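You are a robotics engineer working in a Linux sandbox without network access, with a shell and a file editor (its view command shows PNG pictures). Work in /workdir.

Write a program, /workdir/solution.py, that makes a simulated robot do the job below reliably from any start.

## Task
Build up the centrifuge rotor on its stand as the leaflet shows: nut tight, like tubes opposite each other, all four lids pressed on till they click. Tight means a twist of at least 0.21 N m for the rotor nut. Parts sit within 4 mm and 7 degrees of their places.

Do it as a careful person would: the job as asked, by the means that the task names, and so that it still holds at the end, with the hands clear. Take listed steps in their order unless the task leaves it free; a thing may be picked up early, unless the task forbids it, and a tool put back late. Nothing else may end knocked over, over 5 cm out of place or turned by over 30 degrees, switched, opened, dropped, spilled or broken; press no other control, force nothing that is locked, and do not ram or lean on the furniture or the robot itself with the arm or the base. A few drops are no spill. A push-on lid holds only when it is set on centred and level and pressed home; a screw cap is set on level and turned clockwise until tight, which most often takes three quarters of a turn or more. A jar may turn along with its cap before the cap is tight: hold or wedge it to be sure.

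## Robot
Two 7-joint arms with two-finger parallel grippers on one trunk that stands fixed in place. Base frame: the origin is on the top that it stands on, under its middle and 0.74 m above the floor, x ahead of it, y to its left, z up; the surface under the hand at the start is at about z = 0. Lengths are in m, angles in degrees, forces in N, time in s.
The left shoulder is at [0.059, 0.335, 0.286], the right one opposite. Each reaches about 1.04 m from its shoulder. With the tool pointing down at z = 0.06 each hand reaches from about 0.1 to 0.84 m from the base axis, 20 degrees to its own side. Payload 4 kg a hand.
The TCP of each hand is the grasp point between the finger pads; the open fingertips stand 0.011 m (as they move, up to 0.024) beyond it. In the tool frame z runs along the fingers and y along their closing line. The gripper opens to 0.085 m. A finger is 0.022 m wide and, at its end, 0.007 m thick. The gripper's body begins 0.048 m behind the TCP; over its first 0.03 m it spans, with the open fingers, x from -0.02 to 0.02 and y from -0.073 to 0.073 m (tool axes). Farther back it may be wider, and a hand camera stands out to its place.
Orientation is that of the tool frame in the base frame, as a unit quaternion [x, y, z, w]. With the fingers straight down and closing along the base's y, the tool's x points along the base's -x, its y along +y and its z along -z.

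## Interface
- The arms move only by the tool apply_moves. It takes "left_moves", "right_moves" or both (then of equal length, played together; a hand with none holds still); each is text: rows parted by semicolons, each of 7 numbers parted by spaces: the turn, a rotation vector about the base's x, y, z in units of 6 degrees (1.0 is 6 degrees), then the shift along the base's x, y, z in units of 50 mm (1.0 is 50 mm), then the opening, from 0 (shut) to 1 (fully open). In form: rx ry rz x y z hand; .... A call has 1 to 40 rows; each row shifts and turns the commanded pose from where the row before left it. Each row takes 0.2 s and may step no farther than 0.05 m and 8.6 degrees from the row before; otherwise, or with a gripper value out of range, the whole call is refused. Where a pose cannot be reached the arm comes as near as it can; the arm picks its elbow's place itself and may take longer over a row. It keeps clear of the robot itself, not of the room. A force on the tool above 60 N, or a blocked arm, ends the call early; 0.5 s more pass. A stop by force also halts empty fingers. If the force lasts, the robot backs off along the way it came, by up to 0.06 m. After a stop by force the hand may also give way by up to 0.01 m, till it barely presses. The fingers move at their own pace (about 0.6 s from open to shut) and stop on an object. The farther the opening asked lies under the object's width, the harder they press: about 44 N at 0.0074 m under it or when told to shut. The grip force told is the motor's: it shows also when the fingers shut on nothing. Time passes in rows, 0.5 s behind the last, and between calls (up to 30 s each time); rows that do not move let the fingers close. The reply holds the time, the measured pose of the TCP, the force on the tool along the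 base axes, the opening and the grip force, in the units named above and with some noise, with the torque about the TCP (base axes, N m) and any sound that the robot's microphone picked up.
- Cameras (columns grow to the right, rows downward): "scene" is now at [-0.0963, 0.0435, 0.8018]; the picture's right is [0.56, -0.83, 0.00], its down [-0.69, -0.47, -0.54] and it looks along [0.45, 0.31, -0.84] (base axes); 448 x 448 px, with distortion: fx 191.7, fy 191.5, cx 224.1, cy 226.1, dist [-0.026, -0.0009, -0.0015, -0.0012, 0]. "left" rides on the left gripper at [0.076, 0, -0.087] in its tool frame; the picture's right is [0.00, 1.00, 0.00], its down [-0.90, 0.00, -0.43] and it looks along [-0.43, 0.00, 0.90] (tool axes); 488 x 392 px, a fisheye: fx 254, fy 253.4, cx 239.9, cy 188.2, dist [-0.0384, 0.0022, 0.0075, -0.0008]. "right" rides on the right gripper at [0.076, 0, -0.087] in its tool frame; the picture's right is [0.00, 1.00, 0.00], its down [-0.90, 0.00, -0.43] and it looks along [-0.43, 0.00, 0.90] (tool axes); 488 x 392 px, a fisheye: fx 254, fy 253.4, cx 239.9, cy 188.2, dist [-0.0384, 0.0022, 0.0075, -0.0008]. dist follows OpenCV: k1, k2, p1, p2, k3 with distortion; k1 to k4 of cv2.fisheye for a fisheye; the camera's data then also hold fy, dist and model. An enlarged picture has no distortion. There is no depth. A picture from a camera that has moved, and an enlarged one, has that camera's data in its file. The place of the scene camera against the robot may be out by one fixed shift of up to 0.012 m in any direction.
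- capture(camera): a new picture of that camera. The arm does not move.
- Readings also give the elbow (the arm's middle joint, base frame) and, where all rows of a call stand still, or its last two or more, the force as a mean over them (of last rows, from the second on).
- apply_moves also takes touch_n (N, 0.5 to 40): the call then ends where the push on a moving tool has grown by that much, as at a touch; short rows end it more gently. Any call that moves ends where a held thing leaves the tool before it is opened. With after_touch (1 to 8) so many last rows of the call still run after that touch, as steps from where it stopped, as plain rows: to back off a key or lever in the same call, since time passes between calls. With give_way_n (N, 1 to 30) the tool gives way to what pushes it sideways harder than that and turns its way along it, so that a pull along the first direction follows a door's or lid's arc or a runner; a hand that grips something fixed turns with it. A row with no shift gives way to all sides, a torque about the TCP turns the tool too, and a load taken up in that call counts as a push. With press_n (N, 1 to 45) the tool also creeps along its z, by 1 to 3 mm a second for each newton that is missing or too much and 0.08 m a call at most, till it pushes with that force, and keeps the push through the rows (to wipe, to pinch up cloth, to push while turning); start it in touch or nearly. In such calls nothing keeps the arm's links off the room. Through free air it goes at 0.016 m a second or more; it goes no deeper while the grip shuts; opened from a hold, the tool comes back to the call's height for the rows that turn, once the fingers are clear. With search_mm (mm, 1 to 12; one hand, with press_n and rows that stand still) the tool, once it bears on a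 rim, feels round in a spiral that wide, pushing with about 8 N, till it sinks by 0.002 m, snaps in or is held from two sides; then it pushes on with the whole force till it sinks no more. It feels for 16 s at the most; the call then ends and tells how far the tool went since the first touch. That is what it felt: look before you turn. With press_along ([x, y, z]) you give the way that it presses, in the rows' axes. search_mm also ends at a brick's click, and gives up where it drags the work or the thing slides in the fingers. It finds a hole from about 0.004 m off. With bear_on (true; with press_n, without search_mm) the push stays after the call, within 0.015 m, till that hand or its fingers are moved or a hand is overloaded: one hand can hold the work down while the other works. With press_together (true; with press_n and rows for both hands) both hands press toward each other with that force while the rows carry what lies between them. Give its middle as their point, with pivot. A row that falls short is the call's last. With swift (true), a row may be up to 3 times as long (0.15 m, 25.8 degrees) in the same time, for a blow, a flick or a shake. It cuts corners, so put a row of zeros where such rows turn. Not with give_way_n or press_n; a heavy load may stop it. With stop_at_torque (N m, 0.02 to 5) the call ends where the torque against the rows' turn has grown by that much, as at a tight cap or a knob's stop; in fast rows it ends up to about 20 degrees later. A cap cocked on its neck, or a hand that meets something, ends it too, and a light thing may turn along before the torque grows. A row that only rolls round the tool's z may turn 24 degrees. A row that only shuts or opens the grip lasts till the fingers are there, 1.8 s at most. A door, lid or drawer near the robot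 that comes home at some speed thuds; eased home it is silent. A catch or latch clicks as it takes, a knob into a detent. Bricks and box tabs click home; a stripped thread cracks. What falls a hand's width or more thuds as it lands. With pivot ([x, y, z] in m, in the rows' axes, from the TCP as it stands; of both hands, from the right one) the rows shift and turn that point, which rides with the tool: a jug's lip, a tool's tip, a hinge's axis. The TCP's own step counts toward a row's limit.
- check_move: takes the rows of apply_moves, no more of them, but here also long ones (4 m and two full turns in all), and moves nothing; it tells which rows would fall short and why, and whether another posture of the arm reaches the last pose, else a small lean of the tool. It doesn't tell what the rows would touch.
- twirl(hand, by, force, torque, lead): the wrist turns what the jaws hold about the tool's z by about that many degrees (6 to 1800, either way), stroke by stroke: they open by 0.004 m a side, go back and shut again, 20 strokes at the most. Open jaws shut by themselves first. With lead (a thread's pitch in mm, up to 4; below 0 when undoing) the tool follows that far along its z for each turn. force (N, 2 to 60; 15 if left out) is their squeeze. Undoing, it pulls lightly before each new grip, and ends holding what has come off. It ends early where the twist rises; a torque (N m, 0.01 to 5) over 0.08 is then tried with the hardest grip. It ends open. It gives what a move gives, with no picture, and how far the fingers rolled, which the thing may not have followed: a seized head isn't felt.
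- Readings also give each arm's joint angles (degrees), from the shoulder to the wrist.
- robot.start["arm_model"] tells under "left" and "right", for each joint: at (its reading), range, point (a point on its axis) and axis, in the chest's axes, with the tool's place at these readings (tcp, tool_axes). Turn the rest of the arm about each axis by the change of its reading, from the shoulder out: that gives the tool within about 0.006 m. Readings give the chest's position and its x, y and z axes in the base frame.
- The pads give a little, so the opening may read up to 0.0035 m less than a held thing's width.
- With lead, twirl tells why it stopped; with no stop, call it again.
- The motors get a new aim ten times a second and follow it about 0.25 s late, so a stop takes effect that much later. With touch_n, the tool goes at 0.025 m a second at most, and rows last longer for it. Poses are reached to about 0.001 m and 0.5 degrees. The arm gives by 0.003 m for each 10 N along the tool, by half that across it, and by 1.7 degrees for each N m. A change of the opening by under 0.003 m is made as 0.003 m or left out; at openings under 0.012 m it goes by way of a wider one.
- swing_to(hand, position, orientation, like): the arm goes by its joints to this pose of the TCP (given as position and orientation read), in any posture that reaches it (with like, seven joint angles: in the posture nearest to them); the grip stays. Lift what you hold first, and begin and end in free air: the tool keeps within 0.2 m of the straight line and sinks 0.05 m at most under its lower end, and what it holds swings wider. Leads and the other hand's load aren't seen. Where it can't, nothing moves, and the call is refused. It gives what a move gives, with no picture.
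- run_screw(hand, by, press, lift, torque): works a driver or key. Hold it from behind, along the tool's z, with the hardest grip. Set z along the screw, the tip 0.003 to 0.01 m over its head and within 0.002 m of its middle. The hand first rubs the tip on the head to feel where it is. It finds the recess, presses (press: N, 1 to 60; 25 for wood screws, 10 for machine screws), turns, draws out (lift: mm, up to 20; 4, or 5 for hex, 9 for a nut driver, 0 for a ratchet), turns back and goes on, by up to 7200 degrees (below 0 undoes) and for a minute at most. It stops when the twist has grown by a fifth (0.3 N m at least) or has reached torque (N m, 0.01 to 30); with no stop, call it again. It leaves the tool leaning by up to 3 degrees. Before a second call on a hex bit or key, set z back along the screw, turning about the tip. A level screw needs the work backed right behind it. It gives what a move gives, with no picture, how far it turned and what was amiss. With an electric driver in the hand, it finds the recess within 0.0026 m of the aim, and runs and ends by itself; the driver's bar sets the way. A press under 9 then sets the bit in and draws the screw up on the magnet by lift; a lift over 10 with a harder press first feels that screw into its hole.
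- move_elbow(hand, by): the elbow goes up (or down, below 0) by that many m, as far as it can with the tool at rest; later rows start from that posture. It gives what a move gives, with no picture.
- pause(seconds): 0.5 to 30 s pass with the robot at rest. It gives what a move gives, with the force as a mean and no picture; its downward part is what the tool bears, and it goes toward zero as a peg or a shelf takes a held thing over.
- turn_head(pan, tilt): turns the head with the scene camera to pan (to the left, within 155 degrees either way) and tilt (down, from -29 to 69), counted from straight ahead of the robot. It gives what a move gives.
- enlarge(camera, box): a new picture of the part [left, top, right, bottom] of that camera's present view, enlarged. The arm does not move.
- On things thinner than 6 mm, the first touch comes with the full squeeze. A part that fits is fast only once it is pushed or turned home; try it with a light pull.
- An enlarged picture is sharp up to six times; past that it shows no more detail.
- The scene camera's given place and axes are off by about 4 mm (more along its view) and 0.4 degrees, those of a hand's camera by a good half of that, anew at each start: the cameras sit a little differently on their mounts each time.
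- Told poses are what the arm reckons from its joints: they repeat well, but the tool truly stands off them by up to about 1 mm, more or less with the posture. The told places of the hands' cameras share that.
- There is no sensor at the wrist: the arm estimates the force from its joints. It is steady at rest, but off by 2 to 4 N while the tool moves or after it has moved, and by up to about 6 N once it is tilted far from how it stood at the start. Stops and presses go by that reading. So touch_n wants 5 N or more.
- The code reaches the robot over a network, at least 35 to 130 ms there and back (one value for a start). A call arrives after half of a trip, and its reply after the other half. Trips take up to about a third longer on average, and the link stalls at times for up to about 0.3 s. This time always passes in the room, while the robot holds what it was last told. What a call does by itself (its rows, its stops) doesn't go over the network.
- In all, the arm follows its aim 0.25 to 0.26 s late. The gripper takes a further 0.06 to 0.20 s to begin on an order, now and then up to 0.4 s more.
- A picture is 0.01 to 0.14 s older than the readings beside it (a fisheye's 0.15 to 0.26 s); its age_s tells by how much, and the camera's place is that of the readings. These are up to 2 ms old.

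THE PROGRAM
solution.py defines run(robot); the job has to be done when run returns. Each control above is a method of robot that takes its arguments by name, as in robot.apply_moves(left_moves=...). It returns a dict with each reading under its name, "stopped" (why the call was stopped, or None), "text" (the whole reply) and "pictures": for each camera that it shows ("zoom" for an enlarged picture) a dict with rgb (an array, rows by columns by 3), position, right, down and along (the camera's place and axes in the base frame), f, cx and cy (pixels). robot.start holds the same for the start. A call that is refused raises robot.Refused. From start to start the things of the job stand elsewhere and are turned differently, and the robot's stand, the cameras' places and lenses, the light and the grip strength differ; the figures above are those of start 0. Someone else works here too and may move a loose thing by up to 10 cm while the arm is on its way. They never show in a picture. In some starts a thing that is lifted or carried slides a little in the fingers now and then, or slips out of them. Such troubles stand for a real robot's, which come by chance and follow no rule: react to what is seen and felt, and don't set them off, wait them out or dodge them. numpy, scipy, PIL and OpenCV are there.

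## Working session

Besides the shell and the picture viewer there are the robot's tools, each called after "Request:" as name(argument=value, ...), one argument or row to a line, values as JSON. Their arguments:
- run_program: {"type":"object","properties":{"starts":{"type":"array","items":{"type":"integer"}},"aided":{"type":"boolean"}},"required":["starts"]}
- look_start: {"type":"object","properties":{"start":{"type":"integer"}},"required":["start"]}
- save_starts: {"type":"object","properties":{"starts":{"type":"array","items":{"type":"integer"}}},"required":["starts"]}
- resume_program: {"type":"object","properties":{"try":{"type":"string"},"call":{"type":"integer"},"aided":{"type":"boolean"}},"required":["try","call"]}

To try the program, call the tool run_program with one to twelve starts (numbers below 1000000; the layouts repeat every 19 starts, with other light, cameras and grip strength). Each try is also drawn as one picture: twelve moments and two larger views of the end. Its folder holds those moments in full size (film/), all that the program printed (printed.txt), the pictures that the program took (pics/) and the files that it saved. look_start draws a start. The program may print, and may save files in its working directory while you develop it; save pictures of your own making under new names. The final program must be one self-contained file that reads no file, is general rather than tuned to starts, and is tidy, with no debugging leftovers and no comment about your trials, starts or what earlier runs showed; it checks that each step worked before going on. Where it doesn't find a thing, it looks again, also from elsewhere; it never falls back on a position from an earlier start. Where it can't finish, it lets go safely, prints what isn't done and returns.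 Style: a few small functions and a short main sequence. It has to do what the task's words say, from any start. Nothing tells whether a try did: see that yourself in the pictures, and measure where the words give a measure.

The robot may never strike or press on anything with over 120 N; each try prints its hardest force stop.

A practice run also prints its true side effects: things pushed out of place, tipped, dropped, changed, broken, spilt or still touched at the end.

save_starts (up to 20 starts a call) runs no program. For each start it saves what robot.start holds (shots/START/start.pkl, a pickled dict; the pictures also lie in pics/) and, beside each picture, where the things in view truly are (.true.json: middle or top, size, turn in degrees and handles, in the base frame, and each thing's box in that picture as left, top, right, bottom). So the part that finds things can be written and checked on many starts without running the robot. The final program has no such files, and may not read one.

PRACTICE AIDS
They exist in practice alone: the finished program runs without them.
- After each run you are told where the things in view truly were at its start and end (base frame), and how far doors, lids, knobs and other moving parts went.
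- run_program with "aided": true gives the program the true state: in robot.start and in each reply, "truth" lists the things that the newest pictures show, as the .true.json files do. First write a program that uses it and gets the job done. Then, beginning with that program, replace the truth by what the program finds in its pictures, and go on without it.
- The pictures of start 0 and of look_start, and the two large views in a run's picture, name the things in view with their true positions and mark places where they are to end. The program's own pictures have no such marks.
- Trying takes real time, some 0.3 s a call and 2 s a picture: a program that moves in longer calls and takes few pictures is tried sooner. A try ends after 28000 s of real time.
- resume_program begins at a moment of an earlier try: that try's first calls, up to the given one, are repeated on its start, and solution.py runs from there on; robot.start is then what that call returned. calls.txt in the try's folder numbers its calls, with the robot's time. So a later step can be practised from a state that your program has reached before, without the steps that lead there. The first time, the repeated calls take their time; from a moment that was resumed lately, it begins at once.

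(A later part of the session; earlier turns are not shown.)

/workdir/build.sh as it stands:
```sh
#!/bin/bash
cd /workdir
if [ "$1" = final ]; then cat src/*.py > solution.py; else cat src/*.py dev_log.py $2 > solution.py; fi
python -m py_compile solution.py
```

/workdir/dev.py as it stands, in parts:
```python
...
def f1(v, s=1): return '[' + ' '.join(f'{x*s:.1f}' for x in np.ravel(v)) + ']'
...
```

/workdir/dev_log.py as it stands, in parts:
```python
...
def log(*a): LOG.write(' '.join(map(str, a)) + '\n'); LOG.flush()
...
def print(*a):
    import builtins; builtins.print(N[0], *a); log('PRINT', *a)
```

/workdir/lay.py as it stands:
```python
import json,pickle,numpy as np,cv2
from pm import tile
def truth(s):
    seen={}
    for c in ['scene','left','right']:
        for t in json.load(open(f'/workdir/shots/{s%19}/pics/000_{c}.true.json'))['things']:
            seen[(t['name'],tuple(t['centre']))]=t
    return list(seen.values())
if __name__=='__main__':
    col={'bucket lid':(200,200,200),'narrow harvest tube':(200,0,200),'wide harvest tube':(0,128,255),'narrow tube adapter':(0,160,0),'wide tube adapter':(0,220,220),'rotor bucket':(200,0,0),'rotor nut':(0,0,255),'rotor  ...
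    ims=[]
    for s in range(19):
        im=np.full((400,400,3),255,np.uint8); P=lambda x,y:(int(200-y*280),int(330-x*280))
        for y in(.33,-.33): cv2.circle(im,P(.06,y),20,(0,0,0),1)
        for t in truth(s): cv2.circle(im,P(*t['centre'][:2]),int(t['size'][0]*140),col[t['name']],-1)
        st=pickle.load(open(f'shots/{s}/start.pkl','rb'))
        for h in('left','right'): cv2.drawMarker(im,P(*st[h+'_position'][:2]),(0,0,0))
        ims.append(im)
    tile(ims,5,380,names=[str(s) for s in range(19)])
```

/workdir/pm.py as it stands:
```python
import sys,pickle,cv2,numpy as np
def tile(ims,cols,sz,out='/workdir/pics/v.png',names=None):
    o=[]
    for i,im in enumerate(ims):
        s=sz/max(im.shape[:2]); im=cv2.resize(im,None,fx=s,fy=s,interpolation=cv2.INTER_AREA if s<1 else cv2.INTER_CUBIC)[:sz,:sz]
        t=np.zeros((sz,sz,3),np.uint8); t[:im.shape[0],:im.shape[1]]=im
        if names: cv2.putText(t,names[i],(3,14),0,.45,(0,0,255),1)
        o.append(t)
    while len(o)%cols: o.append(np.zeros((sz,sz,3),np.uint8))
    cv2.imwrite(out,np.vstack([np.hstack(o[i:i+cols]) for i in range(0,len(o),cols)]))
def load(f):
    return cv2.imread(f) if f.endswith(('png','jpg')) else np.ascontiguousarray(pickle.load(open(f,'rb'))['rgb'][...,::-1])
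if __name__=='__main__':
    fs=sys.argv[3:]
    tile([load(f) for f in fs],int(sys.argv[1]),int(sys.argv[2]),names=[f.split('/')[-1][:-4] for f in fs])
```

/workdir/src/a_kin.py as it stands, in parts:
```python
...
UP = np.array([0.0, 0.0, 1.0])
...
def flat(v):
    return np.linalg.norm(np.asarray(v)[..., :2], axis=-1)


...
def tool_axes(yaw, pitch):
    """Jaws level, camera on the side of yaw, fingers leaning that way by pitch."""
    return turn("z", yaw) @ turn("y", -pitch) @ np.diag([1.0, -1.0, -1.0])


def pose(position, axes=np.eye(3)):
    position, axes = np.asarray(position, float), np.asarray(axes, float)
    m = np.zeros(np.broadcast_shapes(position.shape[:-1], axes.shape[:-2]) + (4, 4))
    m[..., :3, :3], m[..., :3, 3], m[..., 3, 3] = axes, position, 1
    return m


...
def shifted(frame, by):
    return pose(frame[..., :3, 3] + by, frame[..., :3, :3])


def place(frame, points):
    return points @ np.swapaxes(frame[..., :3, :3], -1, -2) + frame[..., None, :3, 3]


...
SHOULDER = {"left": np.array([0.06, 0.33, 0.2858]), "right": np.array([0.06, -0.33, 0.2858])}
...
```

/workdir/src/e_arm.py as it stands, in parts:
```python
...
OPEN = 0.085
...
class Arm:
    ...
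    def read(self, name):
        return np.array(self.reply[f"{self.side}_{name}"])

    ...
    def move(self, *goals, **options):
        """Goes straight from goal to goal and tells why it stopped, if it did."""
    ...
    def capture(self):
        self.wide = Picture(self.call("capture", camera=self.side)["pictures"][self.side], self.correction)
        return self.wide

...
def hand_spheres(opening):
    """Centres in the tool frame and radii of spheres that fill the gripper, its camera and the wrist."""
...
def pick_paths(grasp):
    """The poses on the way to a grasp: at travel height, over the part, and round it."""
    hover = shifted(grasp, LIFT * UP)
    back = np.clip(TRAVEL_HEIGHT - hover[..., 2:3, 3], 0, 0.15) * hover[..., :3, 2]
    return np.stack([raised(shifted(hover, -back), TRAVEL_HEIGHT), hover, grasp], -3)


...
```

Request:
run_program(
  starts=[60,61,63,66,67,68,69,70],
  aided=true,
)

```text
start 60: the program ran to its end; ended at 1243 s after 628 calls; force stops 0; side effects: none; picture: runs/029_start60/film.png
truly, at the start (base frame, m): rotor stand middle [0.602, 0.292, 0.056], turned -174.0 degrees; rotor yoke middle [0.84, 0.262, 0.017], turned 176.0 degrees; rotor bucket middle [0.509, 0.51, 0.04], turned 4.0 degrees; wide tube adapter middle [0.63, 0.507, 0.044], turned -173.0 degrees; wide harvest tube middle [0.441, 0.342, 0.058], turned -68.0 degrees; rotor bucket middle [0.32, 0.457, 0.04], turned 99.0 degrees; narrow tube adapter middle [0.699, 0.458, 0.044], turned -150.0 degrees; narrow harvest tube middle [0.437, 0.265, 0.063], turned 175.0 degrees; rotor bucket middle [0.162, 0.325, 0.04], turned -179.0 degrees; wide tube adapter middle [0.965, 0.403, 0.044], turned -179.0 degrees; wide harvest tube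 middle [0.239, 0.33, 0.058], turned 3.0 degrees; rotor bucket middle [0.236, 0.403, 0.04], turned 0.0 degrees; narrow tube adapter middle [0.729, 0.551, 0.044], turned -8.0 degrees; narrow harvest tube middle [0.373, 0.27, 0.063], turned 175.0 degrees; rotor nut middle [0.445, 0.466, 0.009], turned 173.0 degrees; bucket lid middle [0.399, 0.546, 0.03], turned 3.0 degrees
truly, at the end (base frame, m): rotor stand middle [0.602, 0.292, 0.056], turned -174.0 degrees; rotor yoke middle [0.603, 0.292, 0.078], turned -160.0 degrees; rotor bucket middle [0.575, 0.366, 0.053], turned -71.0 degrees; wide tube adapter middle [0.529, 0.266, 0.061], turned 159.0 degrees; wide harvest tube middle [0.529, 0.267, 0.079], turned -79.0 degrees; rotor bucket middle [0.63, 0.219, 0.053], turned -70.0 degrees; narrow tube adapter middle [0.576, 0.366, 0.061], turned -171.0 degrees; rotor bucket middle [0.677, 0.318, 0.053], turned 19.0 degrees; wide tube adapter middle [0.676, 0.317, 0.061], turned 102.0 degrees; rotor bucket middle [0.53, 0.265, 0.053], turned -160.0 degrees; narrow tube adapter middle [0.631, 0.22, 0.061], turned -50.0 degrees; narrow harvest tube middle [0.631, 0.221, 0.079], turned 175.0 degrees; rotor nut middle [0.602, 0.292, 0.104], turned 104.0 degrees; bucket lid middle [0.575, 0.366, 0.116], turned -17.0 degrees; bucket lid middle [0.53, 0.265, 0.116], turned -124.0 degrees; bucket lid middle [0.63, 0.219, 0.116], turned 18.0 degrees
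362 Looking again: the narrow tube did not go in
628 The rotor is built up.

start 61: the program ran to its end; ended at 1206 s after 600 calls; force stops 0; side effects: none; picture: runs/029_start61/film.png
truly, at the start (base frame, m): rotor stand middle [0.59, 0.298, 0.056], turned -89.0 degrees; rotor yoke middle [0.829, 0.259, 0.017], turned 99.0 degrees; rotor bucket middle [0.49, 0.499, 0.04], turned 49.0 degrees; wide tube adapter middle [0.819, 0.564, 0.044], turned -26.0 degrees; wide harvest tube middle [0.422, 0.416, 0.058], turned -22.0 degrees; rotor bucket middle [0.358, 0.536, 0.04], turned 42.0 degrees; narrow tube adapter middle [0.61, 0.463, 0.044], turned -20.0 degrees; narrow harvest tube middle [0.421, 0.287, 0.063], turned 180.0 degrees; rotor bucket middle [0.169, 0.205, 0.04], turned 24.0 degrees; wide tube adapter middle [0.9, 0.503, 0.044], turned 180.0 degrees; wide harvest tube middle [0.272, 0.276, 0.058], turned -18.0 degrees; rotor bucket middle [0.298, 0.383, 0.04], turned 51.0 degrees; narrow tube adapter middle [0.742, 0.49, 0.044], turned -123.0 degrees; narrow harvest tube middle [0.357, 0.288, 0.063], turned 180.0 degrees; rotor nut middle [0.884, 0.444, 0.009], turned -109.0 degrees; bucket lid middle [0.199, 0.538, 0.03], turned -72.0 degrees
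truly, at the end (base frame, m): rotor stand middle [0.59, 0.298, 0.056], turned -89.0 degrees; rotor yoke middle [0.59, 0.297, 0.078], turned 70.0 degrees; rotor bucket middle [0.664, 0.272, 0.053], turned 160.0 degrees; rotor bucket middle [0.517, 0.325, 0.053], turned -19.0 degrees; rotor bucket middle [0.564, 0.224, 0.053], turned -110.0 degrees; wide tube adapter middle [0.564, 0.224, 0.061], turned -151.0 degrees; wide harvest tube middle [0.564, 0.223, 0.079], turned 92.0 degrees; rotor bucket middle [0.617, 0.37, 0.053], turned -110.0 degrees; narrow tube adapter middle [0.517, 0.325, 0.061], turned -132.0 degrees; narrow harvest tube middle [0.517, 0.326, 0.079], turned -170.0 degrees; rotor nut middle [0.59, 0.298, 0.104], turned -100.0 degrees; bucket lid middle [0.517, 0.325, 0.116], turned 142.0 degrees; bucket lid middle [0.617, 0.37, 0.116], turned -71.0 degrees; bucket lid middle [0.564, 0.224, 0.115], turned 37.0 degrees; bucket lid middle [0.664, 0.272, 0.116], turned -54.0 degrees; tube holder middle [0.389, 0.259, 0.023], turned 180.0 degrees
600 The rotor is built up.

start 63: the program ran to its end; ended at 1331 s after 657 calls; force stops 0; side effects: none; picture: runs/029_start63/film.png
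truly, at the start (base frame, m): rotor stand middle [0.455, -0.124, 0.056], turned 0.0 degrees; rotor yoke middle [0.226, -0.064, 0.017], turned 85.0 degrees; rotor bucket middle [0.529, -0.285, 0.04], turned 89.0 degrees; wide tube adapter middle [0.519, -0.374, 0.044], turned -177.0 degrees; wide harvest tube middle [0.672, -0.138, 0.058], turned 64.0 degrees; rotor bucket middle [0.68, -0.237, 0.04], turned 14.0 degrees; narrow tube adapter middle [0.322, -0.28, 0.044], turned 79.0 degrees; narrow harvest tube middle [0.63, -0.052, 0.063], turned 0.0 degrees; rotor bucket middle [0.631, -0.332, 0.04], turned 98.0 degrees; wide tube adapter middle [0.432, -0.324, 0.044], turned 179.0 degrees; wide harvest tube middle [0.767, -0.019, 0.058], turned -49.0 degrees; rotor bucket middle [0.859, -0.075, 0.04], turned 20.0 degrees; narrow tube adapter middle [0.158, -0.274, 0.044], turned 5.0 degrees; narrow harvest tube middle [0.694, -0.052, 0.063], turned 0.0 degrees; rotor nut middle [0.28, -0.218, 0.009], turned 169.0 degrees; bucket lid middle [0.872, -0.184, 0.03], turned 151.0 degrees
truly, at the end (base frame, m): rotor stand middle [0.455, -0.124, 0.056], turned 0.0 degrees; rotor yoke middle [0.455, -0.124, 0.078], turned 10.0 degrees; rotor bucket middle [0.441, -0.047, 0.053], turned 100.0 degrees; wide tube adapter middle [0.467, -0.201, 0.061], turned -128.0 degrees; wide harvest tube middle [0.442, -0.048, 0.079], turned 83.0 degrees; rotor bucket middle [0.532, -0.11, 0.053], turned -170.0 degrees; narrow tube adapter middle [0.532, -0.109, 0.061], turned 159.0 degrees; narrow harvest tube middle [0.532, -0.109, 0.079], turned -10.0 degrees; rotor bucket middle [0.379, -0.139, 0.053], turned 10.0 degrees; wide tube adapter middle [0.441, -0.047, 0.061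], turned -131.0 degrees; wide harvest tube middle [0.467, -0.201, 0.079], turned -90.0 degrees; rotor bucket middle [0.467, -0.201, 0.053], turned 100.0 degrees; narrow tube adapter middle [0.379, -0.139, 0.061], turned -86.0 degrees; narrow harvest tube middle [0.38, -0.139, 0.079], turned -20.0 degrees; rotor nut middle [0.455, -0.124, 0.104], turned -105.0 degrees; bucket lid middle [0.379, -0.139, 0.116], turned 101.0 degrees
217 Looking again: the bucket is not between the fingers
657 The rotor is built up.

start 66: the program ran to its end; ended at 1459 s after 697 calls; force stops 0; side effects: none; picture: runs/029_start66/film.png
truly, at the start (base frame, m): rotor stand middle [0.607, 0.303, 0.056], turned 178.0 degrees; rotor yoke middle [0.837, 0.289, 0.017], turned -180.0 degrees; rotor bucket middle [0.32, 0.565, 0.04], turned -150.0 degrees; wide tube adapter middle [0.558, 0.49, 0.044], turned -71.0 degrees; wide harvest tube middle [0.262, 0.21, 0.058], turned 135.0 degrees; rotor bucket middle [0.429, 0.446, 0.04], turned 51.0 degrees; narrow tube adapter middle [0.968, 0.482, 0.044], turned -49.0 degrees; narrow harvest tube middle [0.431, 0.252, 0.063], turned -171.0 degrees; rotor bucket middle [0.166, 0.351, 0.04], turned 65.0 degrees; wide tube adapter middle [0.613, 0.564, 0.044], turned 134.0 degrees; wide harvest tube middle [0.177, 0.452, 0.058], turned 50.0 degrees; rotor bucket middle [0.425, 0.35, 0.04], turned 87.0 degrees; narrow tube adapter middle [0.737, 0.507, 0.044], turned 73.0 degrees; narrow harvest tube middle [0.368, 0.242, 0.063], turned -171.0 degrees; rotor nut middle [0.42, 0.554, 0.009], turned 47.0 degrees; bucket lid middle [0.282, 0.454, 0.03], turned 170.0 degrees
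truly, at the end (base frame, m): rotor stand middle [0.607, 0.303, 0.056], turned 178.0 degrees; rotor yoke middle [0.607, 0.303, 0.078], turned -160.0 degrees; rotor bucket middle [0.681, 0.332, 0.053], turned -160.0 degrees; wide tube adapter middle [0.582, 0.376, 0.061], turned -101.0 degrees; rotor bucket middle [0.582, 0.377, 0.053], turned 110.0 degrees; narrow tube adapter middle [0.535, 0.277, 0.061], turned 21.0 degrees; rotor bucket middle [0.635, 0.231, 0.053], turned 110.0 degrees; wide tube adapter middle [0.636, 0.232, 0.061], turned 93.0 degrees; wide harvest tube middle [0.635, 0.233, 0.079], turned 121.0 degrees; rotor bucket middle [0.534, 0.277, 0.053], turned 20.0 degrees; narrow tube adapter middle [0.681, 0.332, 0.061], turned 62.0 degrees; narrow harvest tube middle [0.536, 0.277, 0.079], turned -160.0 degrees; rotor nut middle [0.607, 0.303, 0.104], turned 10.0 degrees; bucket lid middle [0.681, 0.332, 0.116], turned -109.0 degrees; bucket lid middle [0.535, 0.277, 0.116], turned 72.0 degrees; bucket lid middle [0.582, 0.377, 0.116], turned -38.0 degrees
216 Looking again: the bucket is not between the fingers
265 Looking again: the hand fell short (None)
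697 The rotor is built up.

start 67: the program ran to its end; ended at 1295 s after 614 calls; force stops 0; side effects: none; picture: runs/029_start67/film.png
truly, at the start (base frame, m): rotor stand middle [0.571, 0.242, 0.056], turned 94.0 degrees; rotor yoke middle [0.811, 0.217, 0.017], turned 3.0 degrees; rotor bucket middle [0.403, 0.473, 0.04], turned -107.0 degrees; wide tube adapter middle [0.67, 0.404, 0.044], turned -163.0 degrees; wide harvest tube middle [0.282, 0.34, 0.058], turned 158.0 degrees; rotor bucket middle [0.23, 0.521, 0.04], turned 98.0 degrees; narrow tube adapter middle [0.844, 0.373, 0.044], turned 157.0 degrees; narrow harvest tube middle [0.39, 0.217, 0.063], turned -175.0 degrees; rotor bucket middle [0.359, 0.375, 0.04], turned 94.0 degrees; wide tube adapter middle [0.581, 0.431, 0.044], turned -112.0 degrees; wide harvest tube middle [0.409, 0.303, 0.058], turned 112.0 degrees; rotor bucket middle [0.163, 0.223, 0.04], turned -15.0 degrees; narrow tube adapter middle [0.489, 0.412, 0.044], turned 167.0 degrees; narrow harvest tube middle [0.326, 0.211, 0.063], turned -175.0 degrees; rotor nut middle [0.774, 0.363, 0.009], turned 67.0 degrees; bucket lid middle [0.205, 0.42, 0.03], turned 35.0 degrees
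truly, at the end (base frame, m): rotor stand middle [0.571, 0.242, 0.056], turned 94.0 degrees; rotor yoke middle [0.57, 0.242, 0.078], turned 0.0 degrees; rotor bucket middle [0.648, 0.244, 0.053], turned -180.0 degrees; wide tube adapter middle [0.572, 0.165, 0.061], turned 154.0 degrees; wide harvest tube middle [0.572, 0.165, 0.079], turned 38.0 degrees; rotor bucket middle [0.493, 0.241, 0.053], turned -180.0 degrees; narrow tube adapter middle [0.493, 0.241, 0.061], turned -173.0 degrees; rotor bucket middle [0.571, 0.32, 0.053], turned -90.0 degrees; wide tube adapter middle [0.572, 0.32, 0.061], turned -154.0 degrees; rotor bucket middle [0.572, 0.165, 0.053], turned -90.0 degrees; narrow tube adapter middle [0.648, 0.245, 0.061], turned 148.0 degrees; narrow harvest tube middle [0.494, 0.242, 0.079], turned -165.0 degrees; rotor nut middle [0.571, 0.242, 0.104], turned 50.0 degrees; bucket lid middle [0.571, 0.32, 0.116], turned -75.0 degrees; bucket lid middle [0.493, 0.241, 0.116], turned -81.0 degrees; bucket lid middle [0.572, 0.165, 0.115], turned 61.0 degrees
614 The rotor is built up.

start 68: the program ran to its end; ended at 1217 s after 621 calls; force stops 0; side effects: none; picture: runs/029_start68/film.png
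truly, at the start (base frame, m): rotor stand middle [0.5, -0.12, 0.056], turned 0.0 degrees; rotor yoke middle [0.239, -0.072, 0.017], turned 18.0 degrees; rotor bucket middle [0.516, -0.366, 0.04], turned 92.0 degrees; wide tube adapter middle [0.338, -0.264, 0.044], turned 23.0 degrees; wide harvest tube middle [0.55, 0.028, 0.058], turned 98.0 degrees; rotor bucket middle [0.602, -0.355, 0.04], turned 171.0 degrees; narrow tube adapter middle [0.17, -0.358, 0.044], turned 140.0 degrees; narrow harvest tube middle [0.661, -0.049, 0.063], turned 2.0 degrees; rotor bucket middle [0.704, -0.133, 0.04], turned -3.0 degrees; wide tube adapter middle [0.483, -0.282, 0.044], turned 43.0 degrees; wide harvest tube middle [0.797, -0.059, 0.058], turned -72.0 degrees; rotor bucket middle [0.791, -0.166, 0.04], turned 90.0 degrees; narrow tube adapter middle [0.379, -0.355, 0.044], turned 160.0 degrees; narrow harvest tube middle [0.725, -0.047, 0.063], turned 2.0 degrees; rotor nut middle [0.719, -0.364, 0.009], turned -152.0 degrees; bucket lid middle [0.76, -0.248, 0.03], turned 95.0 degrees
truly, at the end (base frame, m): rotor stand middle [0.5, -0.12, 0.056], turned 0.0 degrees; rotor yoke middle [0.5, -0.12, 0.078], turned 40.0 degrees; rotor bucket middle [0.439, -0.169, 0.053], turned -140.0 degrees; wide tube adapter middle [0.552, -0.18, 0.061], turned 21.0 degrees; wide harvest tube middle [0.451, -0.06, 0.079], turned 98.0 degrees; rotor bucket middle [0.561, -0.07, 0.053], turned -140.0 degrees; narrow tube adapter middle [0.439, -0.169, 0.061], turned 102.0 degrees; narrow harvest tube middle [0.562, -0.069, 0.079], turned 2.0 degrees; rotor bucket middle [0.551, -0.18, 0.053], turned 130.0 degrees; wide tube adapter middle [0.451, -0.06, 0.061], turned 63.0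 degrees; wide harvest tube middle [0.552, -0.18, 0.079], turned -111.0 degrees; rotor bucket middle [0.451, -0.06, 0.053], turned 130.0 degrees; narrow tube adapter middle [0.561, -0.069, 0.061], turned -162.0 degrees; narrow harvest tube middle [0.439, -0.169, 0.079], turned -18.0 degrees; rotor nut middle [0.5, -0.12, 0.104], turned -129.0 degrees; bucket lid middle [0.561, -0.07, 0.117], turned 115.0 degrees
265 Looking again: the hand fell short (None)
621 The rotor is built up.

start 69: the program ran to its end; ended at 1175 s after 611 calls; force stops 0; side effects: none; picture: runs/029_start69/film.png
truly, at the start (base frame, m): rotor stand middle [0.601, 0.285, 0.056], turned 7.0 degrees; rotor yoke middle [0.836, 0.268, 0.017], turned 97.0 degrees; rotor bucket middle [0.289, 0.506, 0.04], turned 89.0 degrees; wide tube adapter middle [0.446, 0.576, 0.044], turned -139.0 degrees; wide harvest tube middle [0.159, 0.355, 0.058], turned -173.0 degrees; rotor bucket middle [0.583, 0.561, 0.04], turned 76.0 degrees; narrow tube adapter middle [0.818, 0.486, 0.044], turned 37.0 degrees; narrow harvest tube middle [0.405, 0.299, 0.063], turned -175.0 degrees; rotor bucket middle [0.407, 0.374, 0.04], turned -87.0 degrees; wide tube adapter middle [0.675, 0.45, 0.044], turned 164.0 degrees; wide harvest tube middle [0.17, 0.191, 0.058], turned -161.0 degrees; rotor bucket middle [0.294, 0.411, 0.04], turned -63.0 degrees; narrow tube adapter middle [0.55, 0.455, 0.044], turned 25.0 degrees; narrow harvest tube middle [0.342, 0.293, 0.063], turned -175.0 degrees; rotor nut middle [0.682, 0.558, 0.009], turned 77.0 degrees; bucket lid middle [0.396, 0.468, 0.03], turned 85.0 degrees
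truly, at the end (base frame, m): rotor stand middle [0.601, 0.285, 0.056], turned 7.0 degrees; rotor yoke middle [0.601, 0.284, 0.078], turned 71.0 degrees; rotor bucket middle [0.628, 0.358, 0.053], turned -109.0 degrees; wide tube adapter middle [0.628, 0.358, 0.061], turned -156.0 degrees; wide harvest tube middle [0.576, 0.209, 0.079], turned -113.0 degrees; rotor bucket middle [0.675, 0.258, 0.053], turned 161.0 degrees; narrow tube adapter middle [0.529, 0.309, 0.061], turned 69.0 degrees; rotor bucket middle [0.576, 0.21, 0.053], turned 71.0 degrees; wide tube adapter middle [0.576, 0.209, 0.061], turned 163.0 degrees; rotor bucket middle [0.528, 0.309, 0.053], turned -19.0 degrees; narrow tube adapter middle [0.676, 0.258, 0.061], turned -12.0 degrees; narrow harvest tube middle [0.529, 0.308, 0.079], turned -164.0 degrees; rotor nut middle [0.601, 0.285, 0.104], turned 45.0 degrees; bucket lid middle [0.675, 0.258, 0.116], turned 55.0 degrees; bucket lid middle [0.628, 0.358, 0.116], turned -124.0 degrees; bucket lid middle [0.528, 0.309, 0.116], turned -141.0 degrees
611 The rotor is built up.

start 70: the program ran to its end; ended at 1205 s after 614 calls; force stops 0; side effects: none; picture: runs/029_start70/film.png
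truly, at the start (base frame, m): rotor stand middle [0.607, 0.322, 0.056], turned 176.0 degrees; rotor yoke middle [0.871, 0.265, 0.017], turned 165.0 degrees; rotor bucket middle [0.488, 0.514, 0.04], turned -11.0 degrees; wide tube adapter middle [0.892, 0.427, 0.044], turned -54.0 degrees; wide harvest tube middle [0.199, 0.303, 0.058], turned 115.0 degrees; rotor bucket middle [0.348, 0.457, 0.04], turned -87.0 degrees; narrow tube adapter middle [0.579, 0.524, 0.044], turned 56.0 degrees; narrow harvest tube middle [0.444, 0.264, 0.063], turned 172.0 degrees; rotor bucket middle [0.43, 0.421, 0.04], turned 1.0 degrees; wide tube adapter middle [0.463, 0.592, 0.044], turned -165.0 degrees; wide harvest tube middle [0.297, 0.286, 0.058], turned -171.0 degrees; rotor bucket middle [0.32, 0.38, 0.04], turned -90.0 degrees; narrow tube adapter middle [0.722, 0.544, 0.044], turned 156.0 degrees; narrow harvest tube middle [0.381, 0.273, 0.063], turned 172.0 degrees; rotor nut middle [0.3, 0.542, 0.009], turned -53.0 degrees; bucket lid middle [0.231, 0.434, 0.03], turned 55.0 degrees
truly, at the end (base frame, m): rotor stand middle [0.607, 0.322, 0.056], turned 176.0 degrees; rotor yoke middle [0.607, 0.322, 0.078], turned -151.0 degrees; rotor bucket middle [0.57, 0.391, 0.053], turned -61.0 degrees; wide tube adapter middle [0.675, 0.361, 0.061], turned -23.0 degrees; rotor bucket middle [0.539, 0.285, 0.053], turned -151.0 degrees; narrow tube adapter middle [0.569, 0.391, 0.061], turned 33.0 degrees; narrow harvest tube middle [0.568, 0.391, 0.079], turned -169.0 degrees; rotor bucket middle [0.645, 0.255, 0.053], turned -60.0 degrees; wide tube adapter middle [0.539, 0.286, 0.061], turned 157.0 degrees; wide harvest tube middle [0.539, 0.285, 0.079], turned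 149.0 degrees; rotor bucket middle [0.675, 0.36, 0.053], turned 30.0 degrees; narrow tube adapter middle [0.646, 0.255, 0.061], turned 126.0 degrees; rotor nut middle [0.607, 0.322, 0.104], turned -2.0 degrees; bucket lid middle [0.539, 0.285, 0.116], turned 144.0 degrees; bucket lid middle [0.57, 0.391, 0.116], turned -22.0 degrees; bucket lid middle [0.645, 0.255, 0.116], turned 111.0 degrees
614 The rotor is built up.
```

```bash
cd /workdir && cat seg.py && python seg.py 029_start60 350 385 | cut -c1-210
```

```text
import sys,re
run,a,b=sys.argv[1],int(sys.argv[2]),int(sys.argv[3]); on=False; prev=None
for l in open(f'runs/{run}/log.txt'):
    m=re.match(r'\s*(\d+) ',l)
    if m: on=a<=int(m.group(1))<=b
    l=l.rstrip().replace("stopped in row","STOP").replace("the force on the tool changed by as much as was asked","force")
    l=re.sub(r"; the commanded pose.*","",l); l=re.sub(r't=[\d.]+/\d+ ','',l)
    if on and l[:40]!=prev: print(l[:int(sys.argv[4]) if len(sys.argv)>4 else 170])
    prev=l[:40]
350 apply {'touch_n': 8} p=[435.8 263.9 118.6] F=[2.2 2.9 0.7] w=32.8
   351 fit narrow tube score 0.48 foot [436.4 264.2 5.3] d=[0.3 -0.2 0.3][0.0 0.0 0.0] truth-fit [0.6 0.8 0.2] tilt 0
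352 apply  p=[436.0 263.8 118.9] F=[2.2 3.0 0.9] w=20.4
353 apply  p=[452.6 267.6 284.1] F=[1.5 2.4 0.2] w=20.4
354 apply  p=[516.4 365.9 283.5] F=[-0.1 0.7 -0.3] w=20.4
   355 fit narrow adapter score 0.61 foot [577.9 365.7 17.0] d=[0.2 -0.2 0.0][0.0 0.0 -0.0] truth-fit [0.1 1.3 0.0] tilt 0
   356 fit narrow tube held score 0.33 foot [516.4 364.8 169.7] d=[-0.4 0.7 0.0][0.0 -0.0 0.0] truth-fit [0.4 0.9 -0.2] tilt 0
   356 fit narrow tube held score 0.34 foot [518.7 364.7 169.7] d=[-0.6 0.7 0.1][0.0 1.2 0.0] truth-fit [-0.7 0.9 -0.2] tilt 0
357 apply  p=[578.2 366.4 283.6] F=[2.3 2.5 1.2] w=20.4
358 apply {'touch_n': 10} p=[577.2 366.0 230.9] F=[1.7 2.7 2.1] w=20.4
   359 fit narrow tube held score 0.35 foot [578.4 365.4 117.0] d=[0.1 -0.1 -0.1][-0.0 0.0 0.0] truth-fit [0.0 0.5 0.5] tilt 1
   359 fit narrow tube held score 0.39 foot [593.1 364.6 118.7] d=[-0.8 0.5 0.5][0.0 7.7 0.0] truth-fit [-7.0 1.2 -0.6] tilt 1
360 apply {'touch_n': 10} p=[577.4 366.0 222.6] F=[2.2 1.1 0.7] w=20.4
361 apply {'touch_n': 10} p=[578.5 366.6 218.0] F=[1.3 3.0 1.2] w=20.4  ["STOP 1 (left hand): force
362 apply {'press_n': 10, 'search_mm': 4} p=[577.9 367.3 214.4] F=[2.5 0.3 9.0] w=19.9  ['the left tool went since the first touch: [-0.0011, 0.0, -0.0031]']
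PRINT Looking again: the narrow tube did not go in
363 apply  p=[576.5 368.4 305.0] F=[1.9 2.0 2.0] w=19.9
364 apply  p=[523.8 336.2 283.2] F=[0.8 1.6 0.0] w=19.9
   365 fit narrow adapter score 0.64 foot [574.9 365.3 17.0] d=[-2.7 -1.5 0.0][0.0 0.0 0.0] truth-fit [0.1 0.7 0.0] tilt 0
   366 fit narrow tube held score 0.21 foot [525.3 336.2 172.4] d=[-1.6 -0.3 2.5][0.0 -0.0 -0.0] truth-fit [-12.3 -6.3 0.1] tilt 15
   366 fit narrow tube held score 0.39 foot [499.9 322.1 174.7] d=[1.0 -0.4 1.7][0.0 -14.9 -0.0] truth-fit [0.2 0.6 -0.3] tilt 15
367 apply  p=[573.7 365.2 282.1] F=[1.2 1.3 2.9] w=19.9
368 apply {'touch_n': 10} p=[573.7 365.6 228.5] F=[-0.3 3.3 1.8] w=19.9
   369 fit narrow tube held score 0.37 foot [575.0 365.5 116.5] d=[0.4 -0.1 -0.1][0.0 -0.0 0.0] truth-fit [0.2 0.4 0.0] tilt 1
370 apply {'touch_n': 10} p=[573.8 365.5 221.2] F=[0.6 1.7 1.9] w=19.9
371 apply {'touch_n': 10} p=[574.7 365.2 133.1] F=[-0.7 0.4 8.5] w=19.9
372 apply  p=[574.6 365.2 133.0] F=[0.5 0.4 1.2] w=32.3
373 apply  p=[574.7 364.2 269.2] F=[0.9 1.5 2.4] w=32.3
374 apply  p=[569.9 363.1 310.3] F=[1.3 1.3 2.2] w=32.3
375 swing  p=[575.6 365.5 310.1] F=[1.3 2.8 2.2] w=32.3 q=[-4, 29, 0, 67, 0, 84, -16]
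376 apply  p=[530.5 397.4 220.1] F=[3.1 0.4 -0.2] w=85.3
378 apply  p=[562.0 312.4 220.2] F=[1.5 1.9 -0.3] w=85.3
   379 fit narrow tube 2v score 0.43 foot [575.5 366.1 22.2] d=[0.9 0.3 1.2][0.0 0.0 0.0] truth-fit [0.5 -0.1 -0.7] tilt 0
380 apply  p=[561.7 312.4 309.9] F=[0.5 2.2 1.0] w=85.3
PLAN narrow tube direct h=113 at [375.0 269.0 57.5] tilt 0 yaw -10 pitch 0 roll 0
381 swing  p=[374.7 268.6 310.4] F=[2.1 3.1 0.6] w=85.3 q=[8, 2, -3, 103, 0, 74, -1]
382 apply  p=[375.4 269.2 252.8] F=[1.2 1.3 1.0] w=85.3
   384 fit narrow tube score 0.50 foot [372.6 269.7 5.6] d=[-2.4 0.7 5.6][0.0 0.0 0.0] truth-fit [0.4 0.3 -0.1] tilt 0
385 apply  p=[372.8 269.4 155.0] F=[2.1 2.3 0.9] w=33.2
```

```bash
cd /workdir && python seg.py 029_start63 206 218 | cut -c1-210; echo; python seg.py 029_start66 206 217 | cut -c1-210; echo;  python seg.py 029_start66 256 268 | cut -c1-210; echo; python seg.py 029_start68 256 270 | cut -c1-210
```

```text
206 swing  p=[824.3 -113.7 309.6] F=[0.3 1.7 0.0] w=85.1 q=[7, 55, -1, 29, -24, 71, 46]
207 apply  p=[853.6 -77.8 230.5] F=[0.4 2.3 -1.0] w=85.1
   208 fit bucket score 0.56 foot [858.0 -74.4 0.0] d=[0.5 -0.4 0.0][0.0 0.0 -69.9] truth-fit [1.0 -0.6 0.0] tilt 0
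PLAN bucket direct h=91 at [858.0 -74.4 40.0] tilt 0 yaw 20 pitch 30 roll 0
209 apply  p=[851.4 -78.4 299.9] F=[0.0 1.0 -0.6] w=85.1
210 apply  p=[849.5 -79.0 311.3] F=[2.0 1.1 -1.9] w=85.1
211 swing  p=[816.2 -89.7 310.2] F=[1.1 -0.6 -1.0] w=85.1 q=[17, 50, 0, 35, -2, 64, 4]
212 apply  p=[852.3 -76.4 230.8] F=[1.0 -0.7 0.5] w=85.1
   214 fit bucket score 0.60 foot [857.9 -74.8 0.0] d=[0.3 -0.2 0.0][0.0 0.0 0.4] truth-fit [1.1 -0.2 0.0] tilt 0
215 apply  p=[853.0 -76.1 114.0] F=[1.6 2.2 -0.1] w=65.9
216 apply {'touch_n': 8} p=[853.0 -76.5 90.3] F=[-0.2 0.4 0.7] w=65.9
   217 fit bucket score 0.07 foot [859.3 -73.8 1.3] d=[-0.5 1.7 1.3][0.0 0.0 0.0]
PRINT Looking again: the bucket is not between the fingers
218 apply  p=[853.1 -76.7 230.3] F=[-0.1 0.8 1.0] w=65.9

206 apply  p=[170.2 352.1 217.6] F=[1.4 -2.1 -1.0] w=85.3
   207 fit bucket score 0.59 foot [166.6 350.3 0.0] d=[1.6 -1.2 0.0][0.0 0.0 -25.2] truth-fit [-0.6 0.7 -0.0] tilt 0
PLAN bucket direct h=78 at [166.6 350.3 40.0] tilt 0 yaw 175 pitch 30 roll 0
208 apply  p=[170.3 352.2 242.4] F=[-0.1 -1.6 -1.4] w=85.3
209 apply  p=[170.3 352.2 242.3] F=[-0.1 -1.5 -1.4] w=85.3
210 swing  p=[217.9 345.5 309.9] F=[-0.3 -1.8 -1.6] w=85.3 q=[70, 6, 78, 112, 1, 96, -166]
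211 apply  p=[171.3 349.9 218.0] F=[0.7 -1.7 -1.6] w=85.3
   213 fit bucket score 0.64 foot [166.3 350.4 0.0] d=[-0.3 -0.0 0.0][0.0 0.0 1.1] truth-fit [-0.3 0.6 -0.0] tilt 0
214 apply  p=[171.3 350.2 113.9] F=[1.7 -2.7 -0.7] w=66.4
215 apply {'touch_n': 8} p=[171.3 350.2 78.1] F=[1.8 -1.2 0.1] w=66.4
   216 fit bucket score 0.07 foot [162.5 352.0 9.3] d=[-4.2 -0.1 9.3][0.0 0.0 -0.0]
PRINT Looking again: the bucket is not between the fingers
217 apply  p=[171.9 350.3 217.6] F=[0.9 -1.4 -1.3] w=66.4

256 swing  p=[161.5 439.7 309.9] F=[-1.3 -0.4 -0.6] w=85.3 q=[15, 9, 64, 112, 1, 98, -164]
257 apply  p=[124.2 412.9 230.9] F=[0.2 -1.7 -0.3] w=85.3
   258 fit bucket score 0.63 foot [119.4 410.1 -0.3] d=[0.1 0.4 0.0][-0.0 0.0 -0.6] truth-fit [-0.5 -0.0 0.3] tilt 0
PLAN bucket direct h=91 at [119.5 410.0 39.7] tilt 0 yaw -145 pitch 35 roll 0
259 apply  p=[124.6 413.4 271.9] F=[0.4 -1.3 -1.1] w=85.3
260 apply  p=[123.5 413.2 322.9] F=[-0.5 -1.5 0.3] w=85.3
261 swing  p=[162.0 440.1 310.1] F=[-0.4 -0.4 -0.2] w=85.3 q=[16, 10, 66, 112, 1, 98, -163]
262 apply  p=[123.9 412.7 229.9] F=[0.6 -2.3 0.2] w=85.3
   264 fit bucket score 0.63 foot [119.2 409.6 -0.3] d=[0.0 -0.5 0.0][-0.0 -0.0 0.6] truth-fit [-0.3 0.4 0.3] tilt 0
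265 apply  p=[123.9 412.8 229.0] F=[0.7 -2.2 0.5] w=66.4
PRINT Looking again: the hand fell short (None)
266 apply  p=[124.4 412.7 279.5] F=[0.1 -2.0 -1.6] w=66.4
267 apply  p=[124.4 412.7 279.5] F=[0.0 -1.8 -1.6] w=66.4
268 apply  p=[124.2 412.8 295.5] F=[0.1 -1.2 -2.4] w=66.4

256 apply  p=[510.2 -44.1 220.6] F=[1.2 -2.8 0.5] w=85.1
258 apply  p=[555.0 -122.3 220.3] F=[1.3 -0.2 0.7] w=85.1
   259 fit narrow adapter 2v score 0.50 foot [559.5 -67.2 17.3] d=[1.4 0.4 0.3][0.0 0.0 -0.0] truth-fit [1.5 -1.8 -0.3] tilt 0
260 apply  p=[554.3 -122.6 309.7] F=[0.6 -1.8 -0.3] w=85.1
PLAN narrow adapter direct h=90 at [170.0 -356.5 44.0] tilt 0 yaw -170 pitch 30 roll 0
261 swing  p=[214.6 -348.2 309.8] F=[-0.1 -0.9 -0.9] w=85.1 q=[78, 4, 82, 113, 4, 95, -165]
262 apply  p=[174.7 -355.6 231.1] F=[-1.9 0.5 1.1] w=85.1
   264 fit narrow adapter score 0.64 foot [169.3 -356.2 0.0] d=[-0.7 0.3 0.0][0.0 0.0 0.0] truth-fit [0.7 -1.8 0.0] tilt 0
265 apply  p=[174.8 -355.7 218.3] F=[-0.2 -1.2 3.0] w=55.2
PRINT Looking again: the hand fell short (None)
266 apply  p=[174.7 -355.9 309.8] F=[-1.3 -0.9 -1.3] w=55.2
267 apply  p=[174.7 -355.9 309.8] F=[-1.2 -0.9 -1.0] w=85.1
268 swing  p=[155.0 -149.3 336.4] F=[1.1 -1.7 -1.4] w=85.1 q=[82, -18, -2, 117, 14, 79, -86]
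```

```bash
cd /workdir && grep -h -A3 "fell short" runs/029_start6[68]/log.txt | grep -c . ; grep -h "^PLAN" runs/029_start66/log.txt | sed -n 9,14p; grep -h "^PLAN narrow adapter" runs/029_start68/log.txt; cat > t26.py <<'EOF'
from dev import *
import re
# model gaps to the shoulder for every planned grasp, and whether the hand fell short
for run in sorted(glob.glob('runs/02[459]_*')):
    L_=open(run+'/log.txt').read().split('\n')
    for i,l in enumerate(L_):
        m=re.match(r'PLAN (.*) direct h=(\d+) at \[(.*?)\] tilt 0 yaw (\S+) pitch (\S+)',l)
        if not m: continue
        p=np.array(m[3].split(),float)/1e3; p[2]=int(m[2])/1e3; g=pose(p,tool_axes(float(m[4]),float(m[5])))
        nxt=[]
        for x in L_[i+1:]:
            if x.startswith('PLAN'): break
            nxt.append(x)
        if not any('touch_n' in x or 'fell short' in x for x in nxt): continue
        short=any('fell short' in x for x in nxt[:12])
        c,r=hand_spheres(OPEN); tools=pick_paths(g)
        sh=min(SHOULDER.values(),key=lambda s:flat(s-p)); pts=place(tools,c)
        d=flat(pts-sh)-r
        if d[1:].min()<.095 or short:
            k=d[1].argmin(); cam=np.argmax(c[:,0])
            print(run[5:],m[1][:6],f1(p[:2],1e3),m[4],m[5],'min dist hover %.0f (z %.0f) grasp %.0f cam %.0f'%(d[1].min()*1e3,pts[1,k,2]*1e3,d[2].min()*1e3,d[1,cam]*1e3),'SHORT' if short else '')
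EOF
timeout 300 python t26.py
```

```text
9
PLAN bucket direct h=78 at [165.0 351.5 40.0] tilt 0 yaw -170 pitch 30 roll 0
PLAN bucket direct h=78 at [166.6 350.3 40.0] tilt 0 yaw 175 pitch 30 roll 0
PLAN bucket direct h=91 at [119.2 409.7 39.7] tilt 0 yaw -144 pitch 35 roll 0
PLAN bucket direct h=91 at [119.5 410.0 39.7] tilt 0 yaw -145 pitch 35 roll 0
PLAN bucket direct h=91 at [119.3 409.6 39.7] tilt 0 yaw -114 pitch 30 roll 0
PLAN bucket direct h=91 at [119.4 409.9 39.7] tilt 0 yaw -114 pitch 30 roll 0
PLAN narrow adapter direct h=88 at [380.0 -351.5 44.0] tilt 0 yaw 0 pitch 0 roll 0
PLAN narrow adapter direct h=90 at [170.0 -356.5 44.0] tilt 0 yaw -170 pitch 30 roll 0
PLAN narrow adapter direct h=90 at [169.3 -356.2 44.0] tilt 0 yaw 140 pitch 30 roll 0
029_start60 bucket [162.0 324.1] -159 30 min dist hover 61 (z 357) grasp 61 cam 61 
029_start61 lid [162.5 346.5] 170 35 min dist hover 72 (z 321) grasp 72 cam 72 
029_start63 narrow [160.0 -271.5] -170 30 min dist hover 74 (z 356) grasp 74 cam 74 
029_start63 lid [32.5 -221.5] -120 35 min dist hover 68 (z 184) grasp 68 cam 81 
029_start66 bucket [166.6 350.3] 175 30 min dist hover 66 (z 344) grasp 66 cam 66 
029_start66 bucket [119.5 410.0] -145 35 min dist hover 68 (z 358) grasp 68 cam 68 SHORT
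029_start66 bucket [119.4 409.9] -114 30 min dist hover 57 (z 357) grasp 57 cam 57 
029_start68 narrow [170.0 -356.5] -170 30 min dist hover 72 (z 356) grasp 72 cam 72 SHORT
029_start68 narrow [169.3 -356.2] 140 30 min dist hover 71 (z 356) grasp 71 cam 71 
029_start68 lid [172.5 -256.5] -160 25 min dist hover 81 (z 319) grasp 81 cam 81 
029_start69 wide t [160.0 356.5] -140 35 min dist hover 72 (z 383) grasp 72 cam 72 
029_start69 lid [187.5 281.5] 170 25 min dist hover 83 (z 319) grasp 83 cam 83 
029_start70 wide t [200.0 306.5] 170 25 min dist hover 88 (z 381) grasp 88 cam 88 
```

```bash
cd /workdir && cat > t27.py <<'EOF'
import re,glob,numpy as np
rows=[]
for run in sorted(glob.glob('runs/02[59]_*')):
    prev=None
    for l in open(run+'/log.txt'):
        m=re.match(r'\s+(\d+) fit (.*) held score (\S+) foot \[(.*?)\] d=\[(.*?)\]\[(.*?)\](?: truth-fit \[(.*?)\] tilt (\d+))?',l)
        if not m: continue
        if prev and prev[1]==m[1] and run.startswith('runs/029'):
            dn=float(m[3])-float(prev[3])
            if dn>0.015 and m[7]:
                e=[np.linalg.norm(np.array(x[7].split(),float)) for x in (prev,m)]
                print(run[5:],m[1],m[2],prev[3],m[3],'d',m[5],m[6],'err near %.1f far %.1f'%tuple(e),'tilt',m[8])
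        prev=m
EOF
python t27.py
```

```text
029_start60 226 bucket 0.45 0.53 d 0.8 0.1 -1.0 0.0 4.3 -0.0 err near 3.3 far 0.9 tilt 4
029_start60 359 narrow tube 0.35 0.39 d -0.8 0.5 0.5 0.0 7.7 0.0 err near 0.7 far 7.1 tilt 1
029_start60 366 narrow tube 0.21 0.39 d 1.0 -0.4 1.7 0.0 -14.9 -0.0 err near 13.8 far 0.7 tilt 15
029_start61 85 nut 0.62 0.64 d -0.2 0.3 0.4 0.0 1.0 -0.0 err near 0.8 far 0.8 tilt 0
029_start61 435 wide tube 0.37 0.41 d 0.2 0.3 -1.2 0.0 0.6 -0.0 err near 1.4 far 1.1 tilt 1
029_start63 272 bucket 0.51 0.53 d -2.6 -0.7 -4.6 0.0 -0.3 0.0 err near 1.8 far 1.6 tilt 0
029_start63 402 narrow tube 0.46 0.48 d 0.1 -0.2 0.6 0.0 0.5 -0.0 err near 1.3 far 1.1 tilt 0
029_start63 431 narrow tube 0.40 0.42 d -0.3 -0.1 0.0 -0.0 0.6 -0.0 err near 1.7 far 0.9 tilt 0
029_start66 520 wide tube 0.43 0.46 d -0.3 0.2 0.3 0.0 0.6 0.0 err near 0.9 far 1.6 tilt 0
029_start67 85 nut 0.50 0.52 d -0.3 -0.2 1.0 0.0 0.5 0.0 err near 1.6 far 1.3 tilt 0
029_start68 82 nut 0.12 0.50 d -0.7 -0.3 -10.8 -0.0 0.1 0.0 err near 14.4 far 2.2 tilt 0
029_start68 193 bucket 0.52 0.54 d 0.5 -0.0 -0.2 -0.0 -0.5 0.0 err near 0.8 far 0.8 tilt 0
029_start68 433 wide tube 0.46 0.48 d -0.5 -0.4 0.3 -0.0 0.5 0.0 err near 1.9 far 1.7 tilt 1
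029_start68 436 wide tube 0.46 0.48 d -0.4 -0.1 -0.1 -0.0 0.3 0.0 err near 1.7 far 1.6 tilt 1
029_start68 459 wide tube 0.39 0.45 d -0.2 -0.9 0.2 0.0 -3.3 -0.0 err near 1.1 far 3.8 tilt 0
029_start69 354 narrow tube 0.36 0.38 d -0.1 0.2 -0.1 0.0 0.9 -0.0 err near 0.6 far 0.6 tilt 0
029_start69 432 wide tube 0.45 0.53 d 0.5 1.1 0.6 0.0 -1.1 0.0 err near 0.9 far 1.4 tilt 0
029_start70 301 wide adapter 0.51 0.53 d 0.0 0.2 -0.4 0.0 -0.3 -0.0 err near 0.8 far 0.9 tilt 0
```

```bash
cd /workdir && for f in runs/0{14,18,24,25,29}_*/log.txt; do grep -B1 -H "slipped out" $f | cut -c6-230 | grep -v PRINT; done; head -c 600 runs/028_start65/calls.txt; grep -n -i "left the\|leaves\|slip" runs/028_start65/calls.txt | head -3 | cut -c1-300; cat x_slip.py
```

```text
014_start39/log.txt-53 apply  t=133.4/189 p=[777.5 224.4 175.8] F=[0.7 -1.3 0.1] w=28.5  ['stopped in row 6 (left hand): the held thing left the tool; the commanded pose is now the measured one']

014_start39/log.txt-499 apply  t=1031.1/1280 p=[826.9 369.3 162.8] F=[0.7 -1.2 -1.2] w=44.1  ['stopped in row 5 (left hand): the held thing left the tool; the commanded pose is now the measured one']
014_start50/log.txt-583 apply  t=1215.4/1593 p=[226.6 244.5 309.6] F=[-0.4 -1.0 -0.7] w=44.1  ['heard: thud', 'stopped in row 7 (left hand): the held thing left the tool; the commanded pose is now the measured one']
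025_start61/log.txt-157 apply  t=483.1/555 p=[358.9 534.0 211.7] F=[-2.1 0.9 -1.9] w=42.4  ['stopped in row 6 (left hand): the held thing left the tool; the commanded pose is now the measured one']
1 6.5 s swing_to
2 7.4 s apply_moves
3 11.7 s swing_to
4 12.8 s pause
5 13.0 s capture
6 16.1 s swing_to
7 17.3 s pause
8 17.4 s capture
9 19.7 s swing_to
10 20.9 s pause
11 21.0 s capture
12 23.1 s swing_to
13 24.2 s pause
14 24.3 s capture
15 26.8 s swing_to
16 28.0 s pause
17 28.1 s capture
18 31.1 s swing_to
19 32.2 s pause
20 32.4 s capture
21 34.7 s swing_to
22 35.9 s pause
23 36.0 s capture
24 39.5 s swing_to
25 40.6 s pause
26 40.7 s capture
27 59.9 s swing_to
28 61.1 s pause
29 61.2 s enlarge
30 64.0 s apply_moves
31 65.1 s pause
32 65.2 s enlarge
33 67.6 s apply_moves
34 68.8 s pause
def run(robot):
    robot.start = {**robot.pause(seconds=0.5), **robot.capture(camera='left')}
    arm = Arm(robot, 'left'); t = arm.tool
    for k in range(12):
        arm.grip(0.056 - 0.012)
        log('force', arm.read('grasp_force'))
        arm.move(shifted(t, LIFT * UP))
        if not holding(arm, LID): break
        arm.move(shifted(t, .003 * UP)); arm.move(t); arm.grip(.068)
    for i in range(3):
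        arm.capture(); arm.call('pause', seconds=1)
```

```bash
cd /workdir && cat > x_why.py <<'EOF'

def run(robot):
    robot.start = {**robot.pause(seconds=0.5), **robot.capture(camera='right')}
    arm = Arm(robot, 'right')
    print(arm.read('joint angles'), arm.read('elbow'))
    r = robot.check_move(right_moves=';'.join(['0 0 0 0 0 -0.5 0.65'] * 5)); print(r['text'][:900])
    arm.move(shifted(arm.tool, -0.1 * UP)); print(arm.read('joint angles'), arm.read('elbow'), arm.reply['text'][-300:])
EOF
./build.sh dev x_why.py
```

```text
(no output)
```

Request:
resume_program(
  try="029_start68",
  call=264,
  aided=true,
)

```text
start 68: the program ran to its end; ended at 669 s after 4 calls; force stops 0; side effects: none; picture: runs/030_start68/film.png
truly, at the start (base frame, m): rotor stand middle [0.5, -0.12, 0.056], turned 0.0 degrees; rotor yoke middle [0.239, -0.072, 0.017], turned 18.0 degrees; rotor bucket middle [0.516, -0.366, 0.04], turned 92.0 degrees; wide tube adapter middle [0.338, -0.264, 0.044], turned 23.0 degrees; wide harvest tube middle [0.55, 0.028, 0.058], turned 98.0 degrees; rotor bucket middle [0.602, -0.355, 0.04], turned 171.0 degrees; narrow tube adapter middle [0.17, -0.358, 0.044], turned 140.0 degrees; narrow harvest tube middle [0.661, -0.049, 0.063], turned 2.0 degrees; rotor bucket middle [0.704, -0.133, 0.04], turned -3.0 degrees; wide tube adapter middle [0.483, -0.282, 0.044], turned 43.0 degrees; wide harvest tube middle [0.797, -0.059, 0.058], turned -72.0 degrees; rotor bucket middle [0.791, -0.166, 0.04], turned 90.0 degrees; narrow tube adapter middle [0.379, -0.355, 0.044], turned 160.0 degrees; narrow harvest tube middle [0.725, -0.047, 0.063], turned 2.0 degrees; rotor nut middle [0.719, -0.364,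 0.009], turned -152.0 degrees; bucket lid middle [0.76, -0.248, 0.03], turned 95.0 degrees
truly, at the end (base frame, m): rotor stand middle [0.5, -0.12, 0.056], turned 0.0 degrees; rotor yoke middle [0.5, -0.12, 0.078], turned 40.0 degrees; rotor bucket middle [0.44, -0.169, 0.053], turned -141.0 degrees; wide tube adapter middle [0.338, -0.264, 0.044], turned 23.0 degrees; wide harvest tube middle [0.55, 0.028, 0.058], turned 98.0 degrees; rotor bucket middle [0.56, -0.07, 0.053], turned -140.0 degrees; narrow tube adapter middle [0.17, -0.358, 0.044], turned 140.0 degrees; narrow harvest tube middle [0.661, -0.049, 0.063], turned 2.0 degrees; rotor bucket middle [0.55, -0.18, 0.053], turned 129.0 degrees; wide tube adapter middle [0.483, -0.282, 0.044], turned 43.0 degrees; wide harvest tube middle [0.797, -0.059, 0.058], turned -72.0 degrees; rotor bucket middle [0.45, -0.06, 0.053], turned 130.0 degrees; narrow tube adapter middle [0.561, -0.069, 0.061], turned -162.0 degrees; narrow harvest tube middle [0.725, -0.047, 0.063], turned 2.0 degrees; rotor nut middle [0.5, -0.12, 0.104], turned -129.0 degrees; bucket lid middle [0.76, -0.248, 0.03], turned 95.0 degrees
0 [  73.5   26.2   99.2  128.6   -6.5   80.  -135.6] [ 0.1269 -0.15    0.661 ]
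0 right hand would fall short: row 1, 2, 3, 4, 5 (row 1: the arm would meet the robot's body; short by 0.011 m and 0.0 degrees; another posture of the arm reaches the last pose)
1 [  70.2   27.3   95.7  130.1   -8.    77.3 -134.7] [ 0.139  -0.1471  0.6572]  far as the arm can: row 1 (row 1: the arm would meet the robot's body; short by 0.006 m and 0.0 degrees)
right joints allow a turn about the tool's z of: [0.0, -40.0]
chest position: [-0.0, 0.0001, 0.2858]
chest axes: [[1.0, 0.0, 0.0], [0.0, 1.0, 0.0], [0.0, 0.0, 1.0]]
head pan, tilt: [-11.9, 52.9]
```

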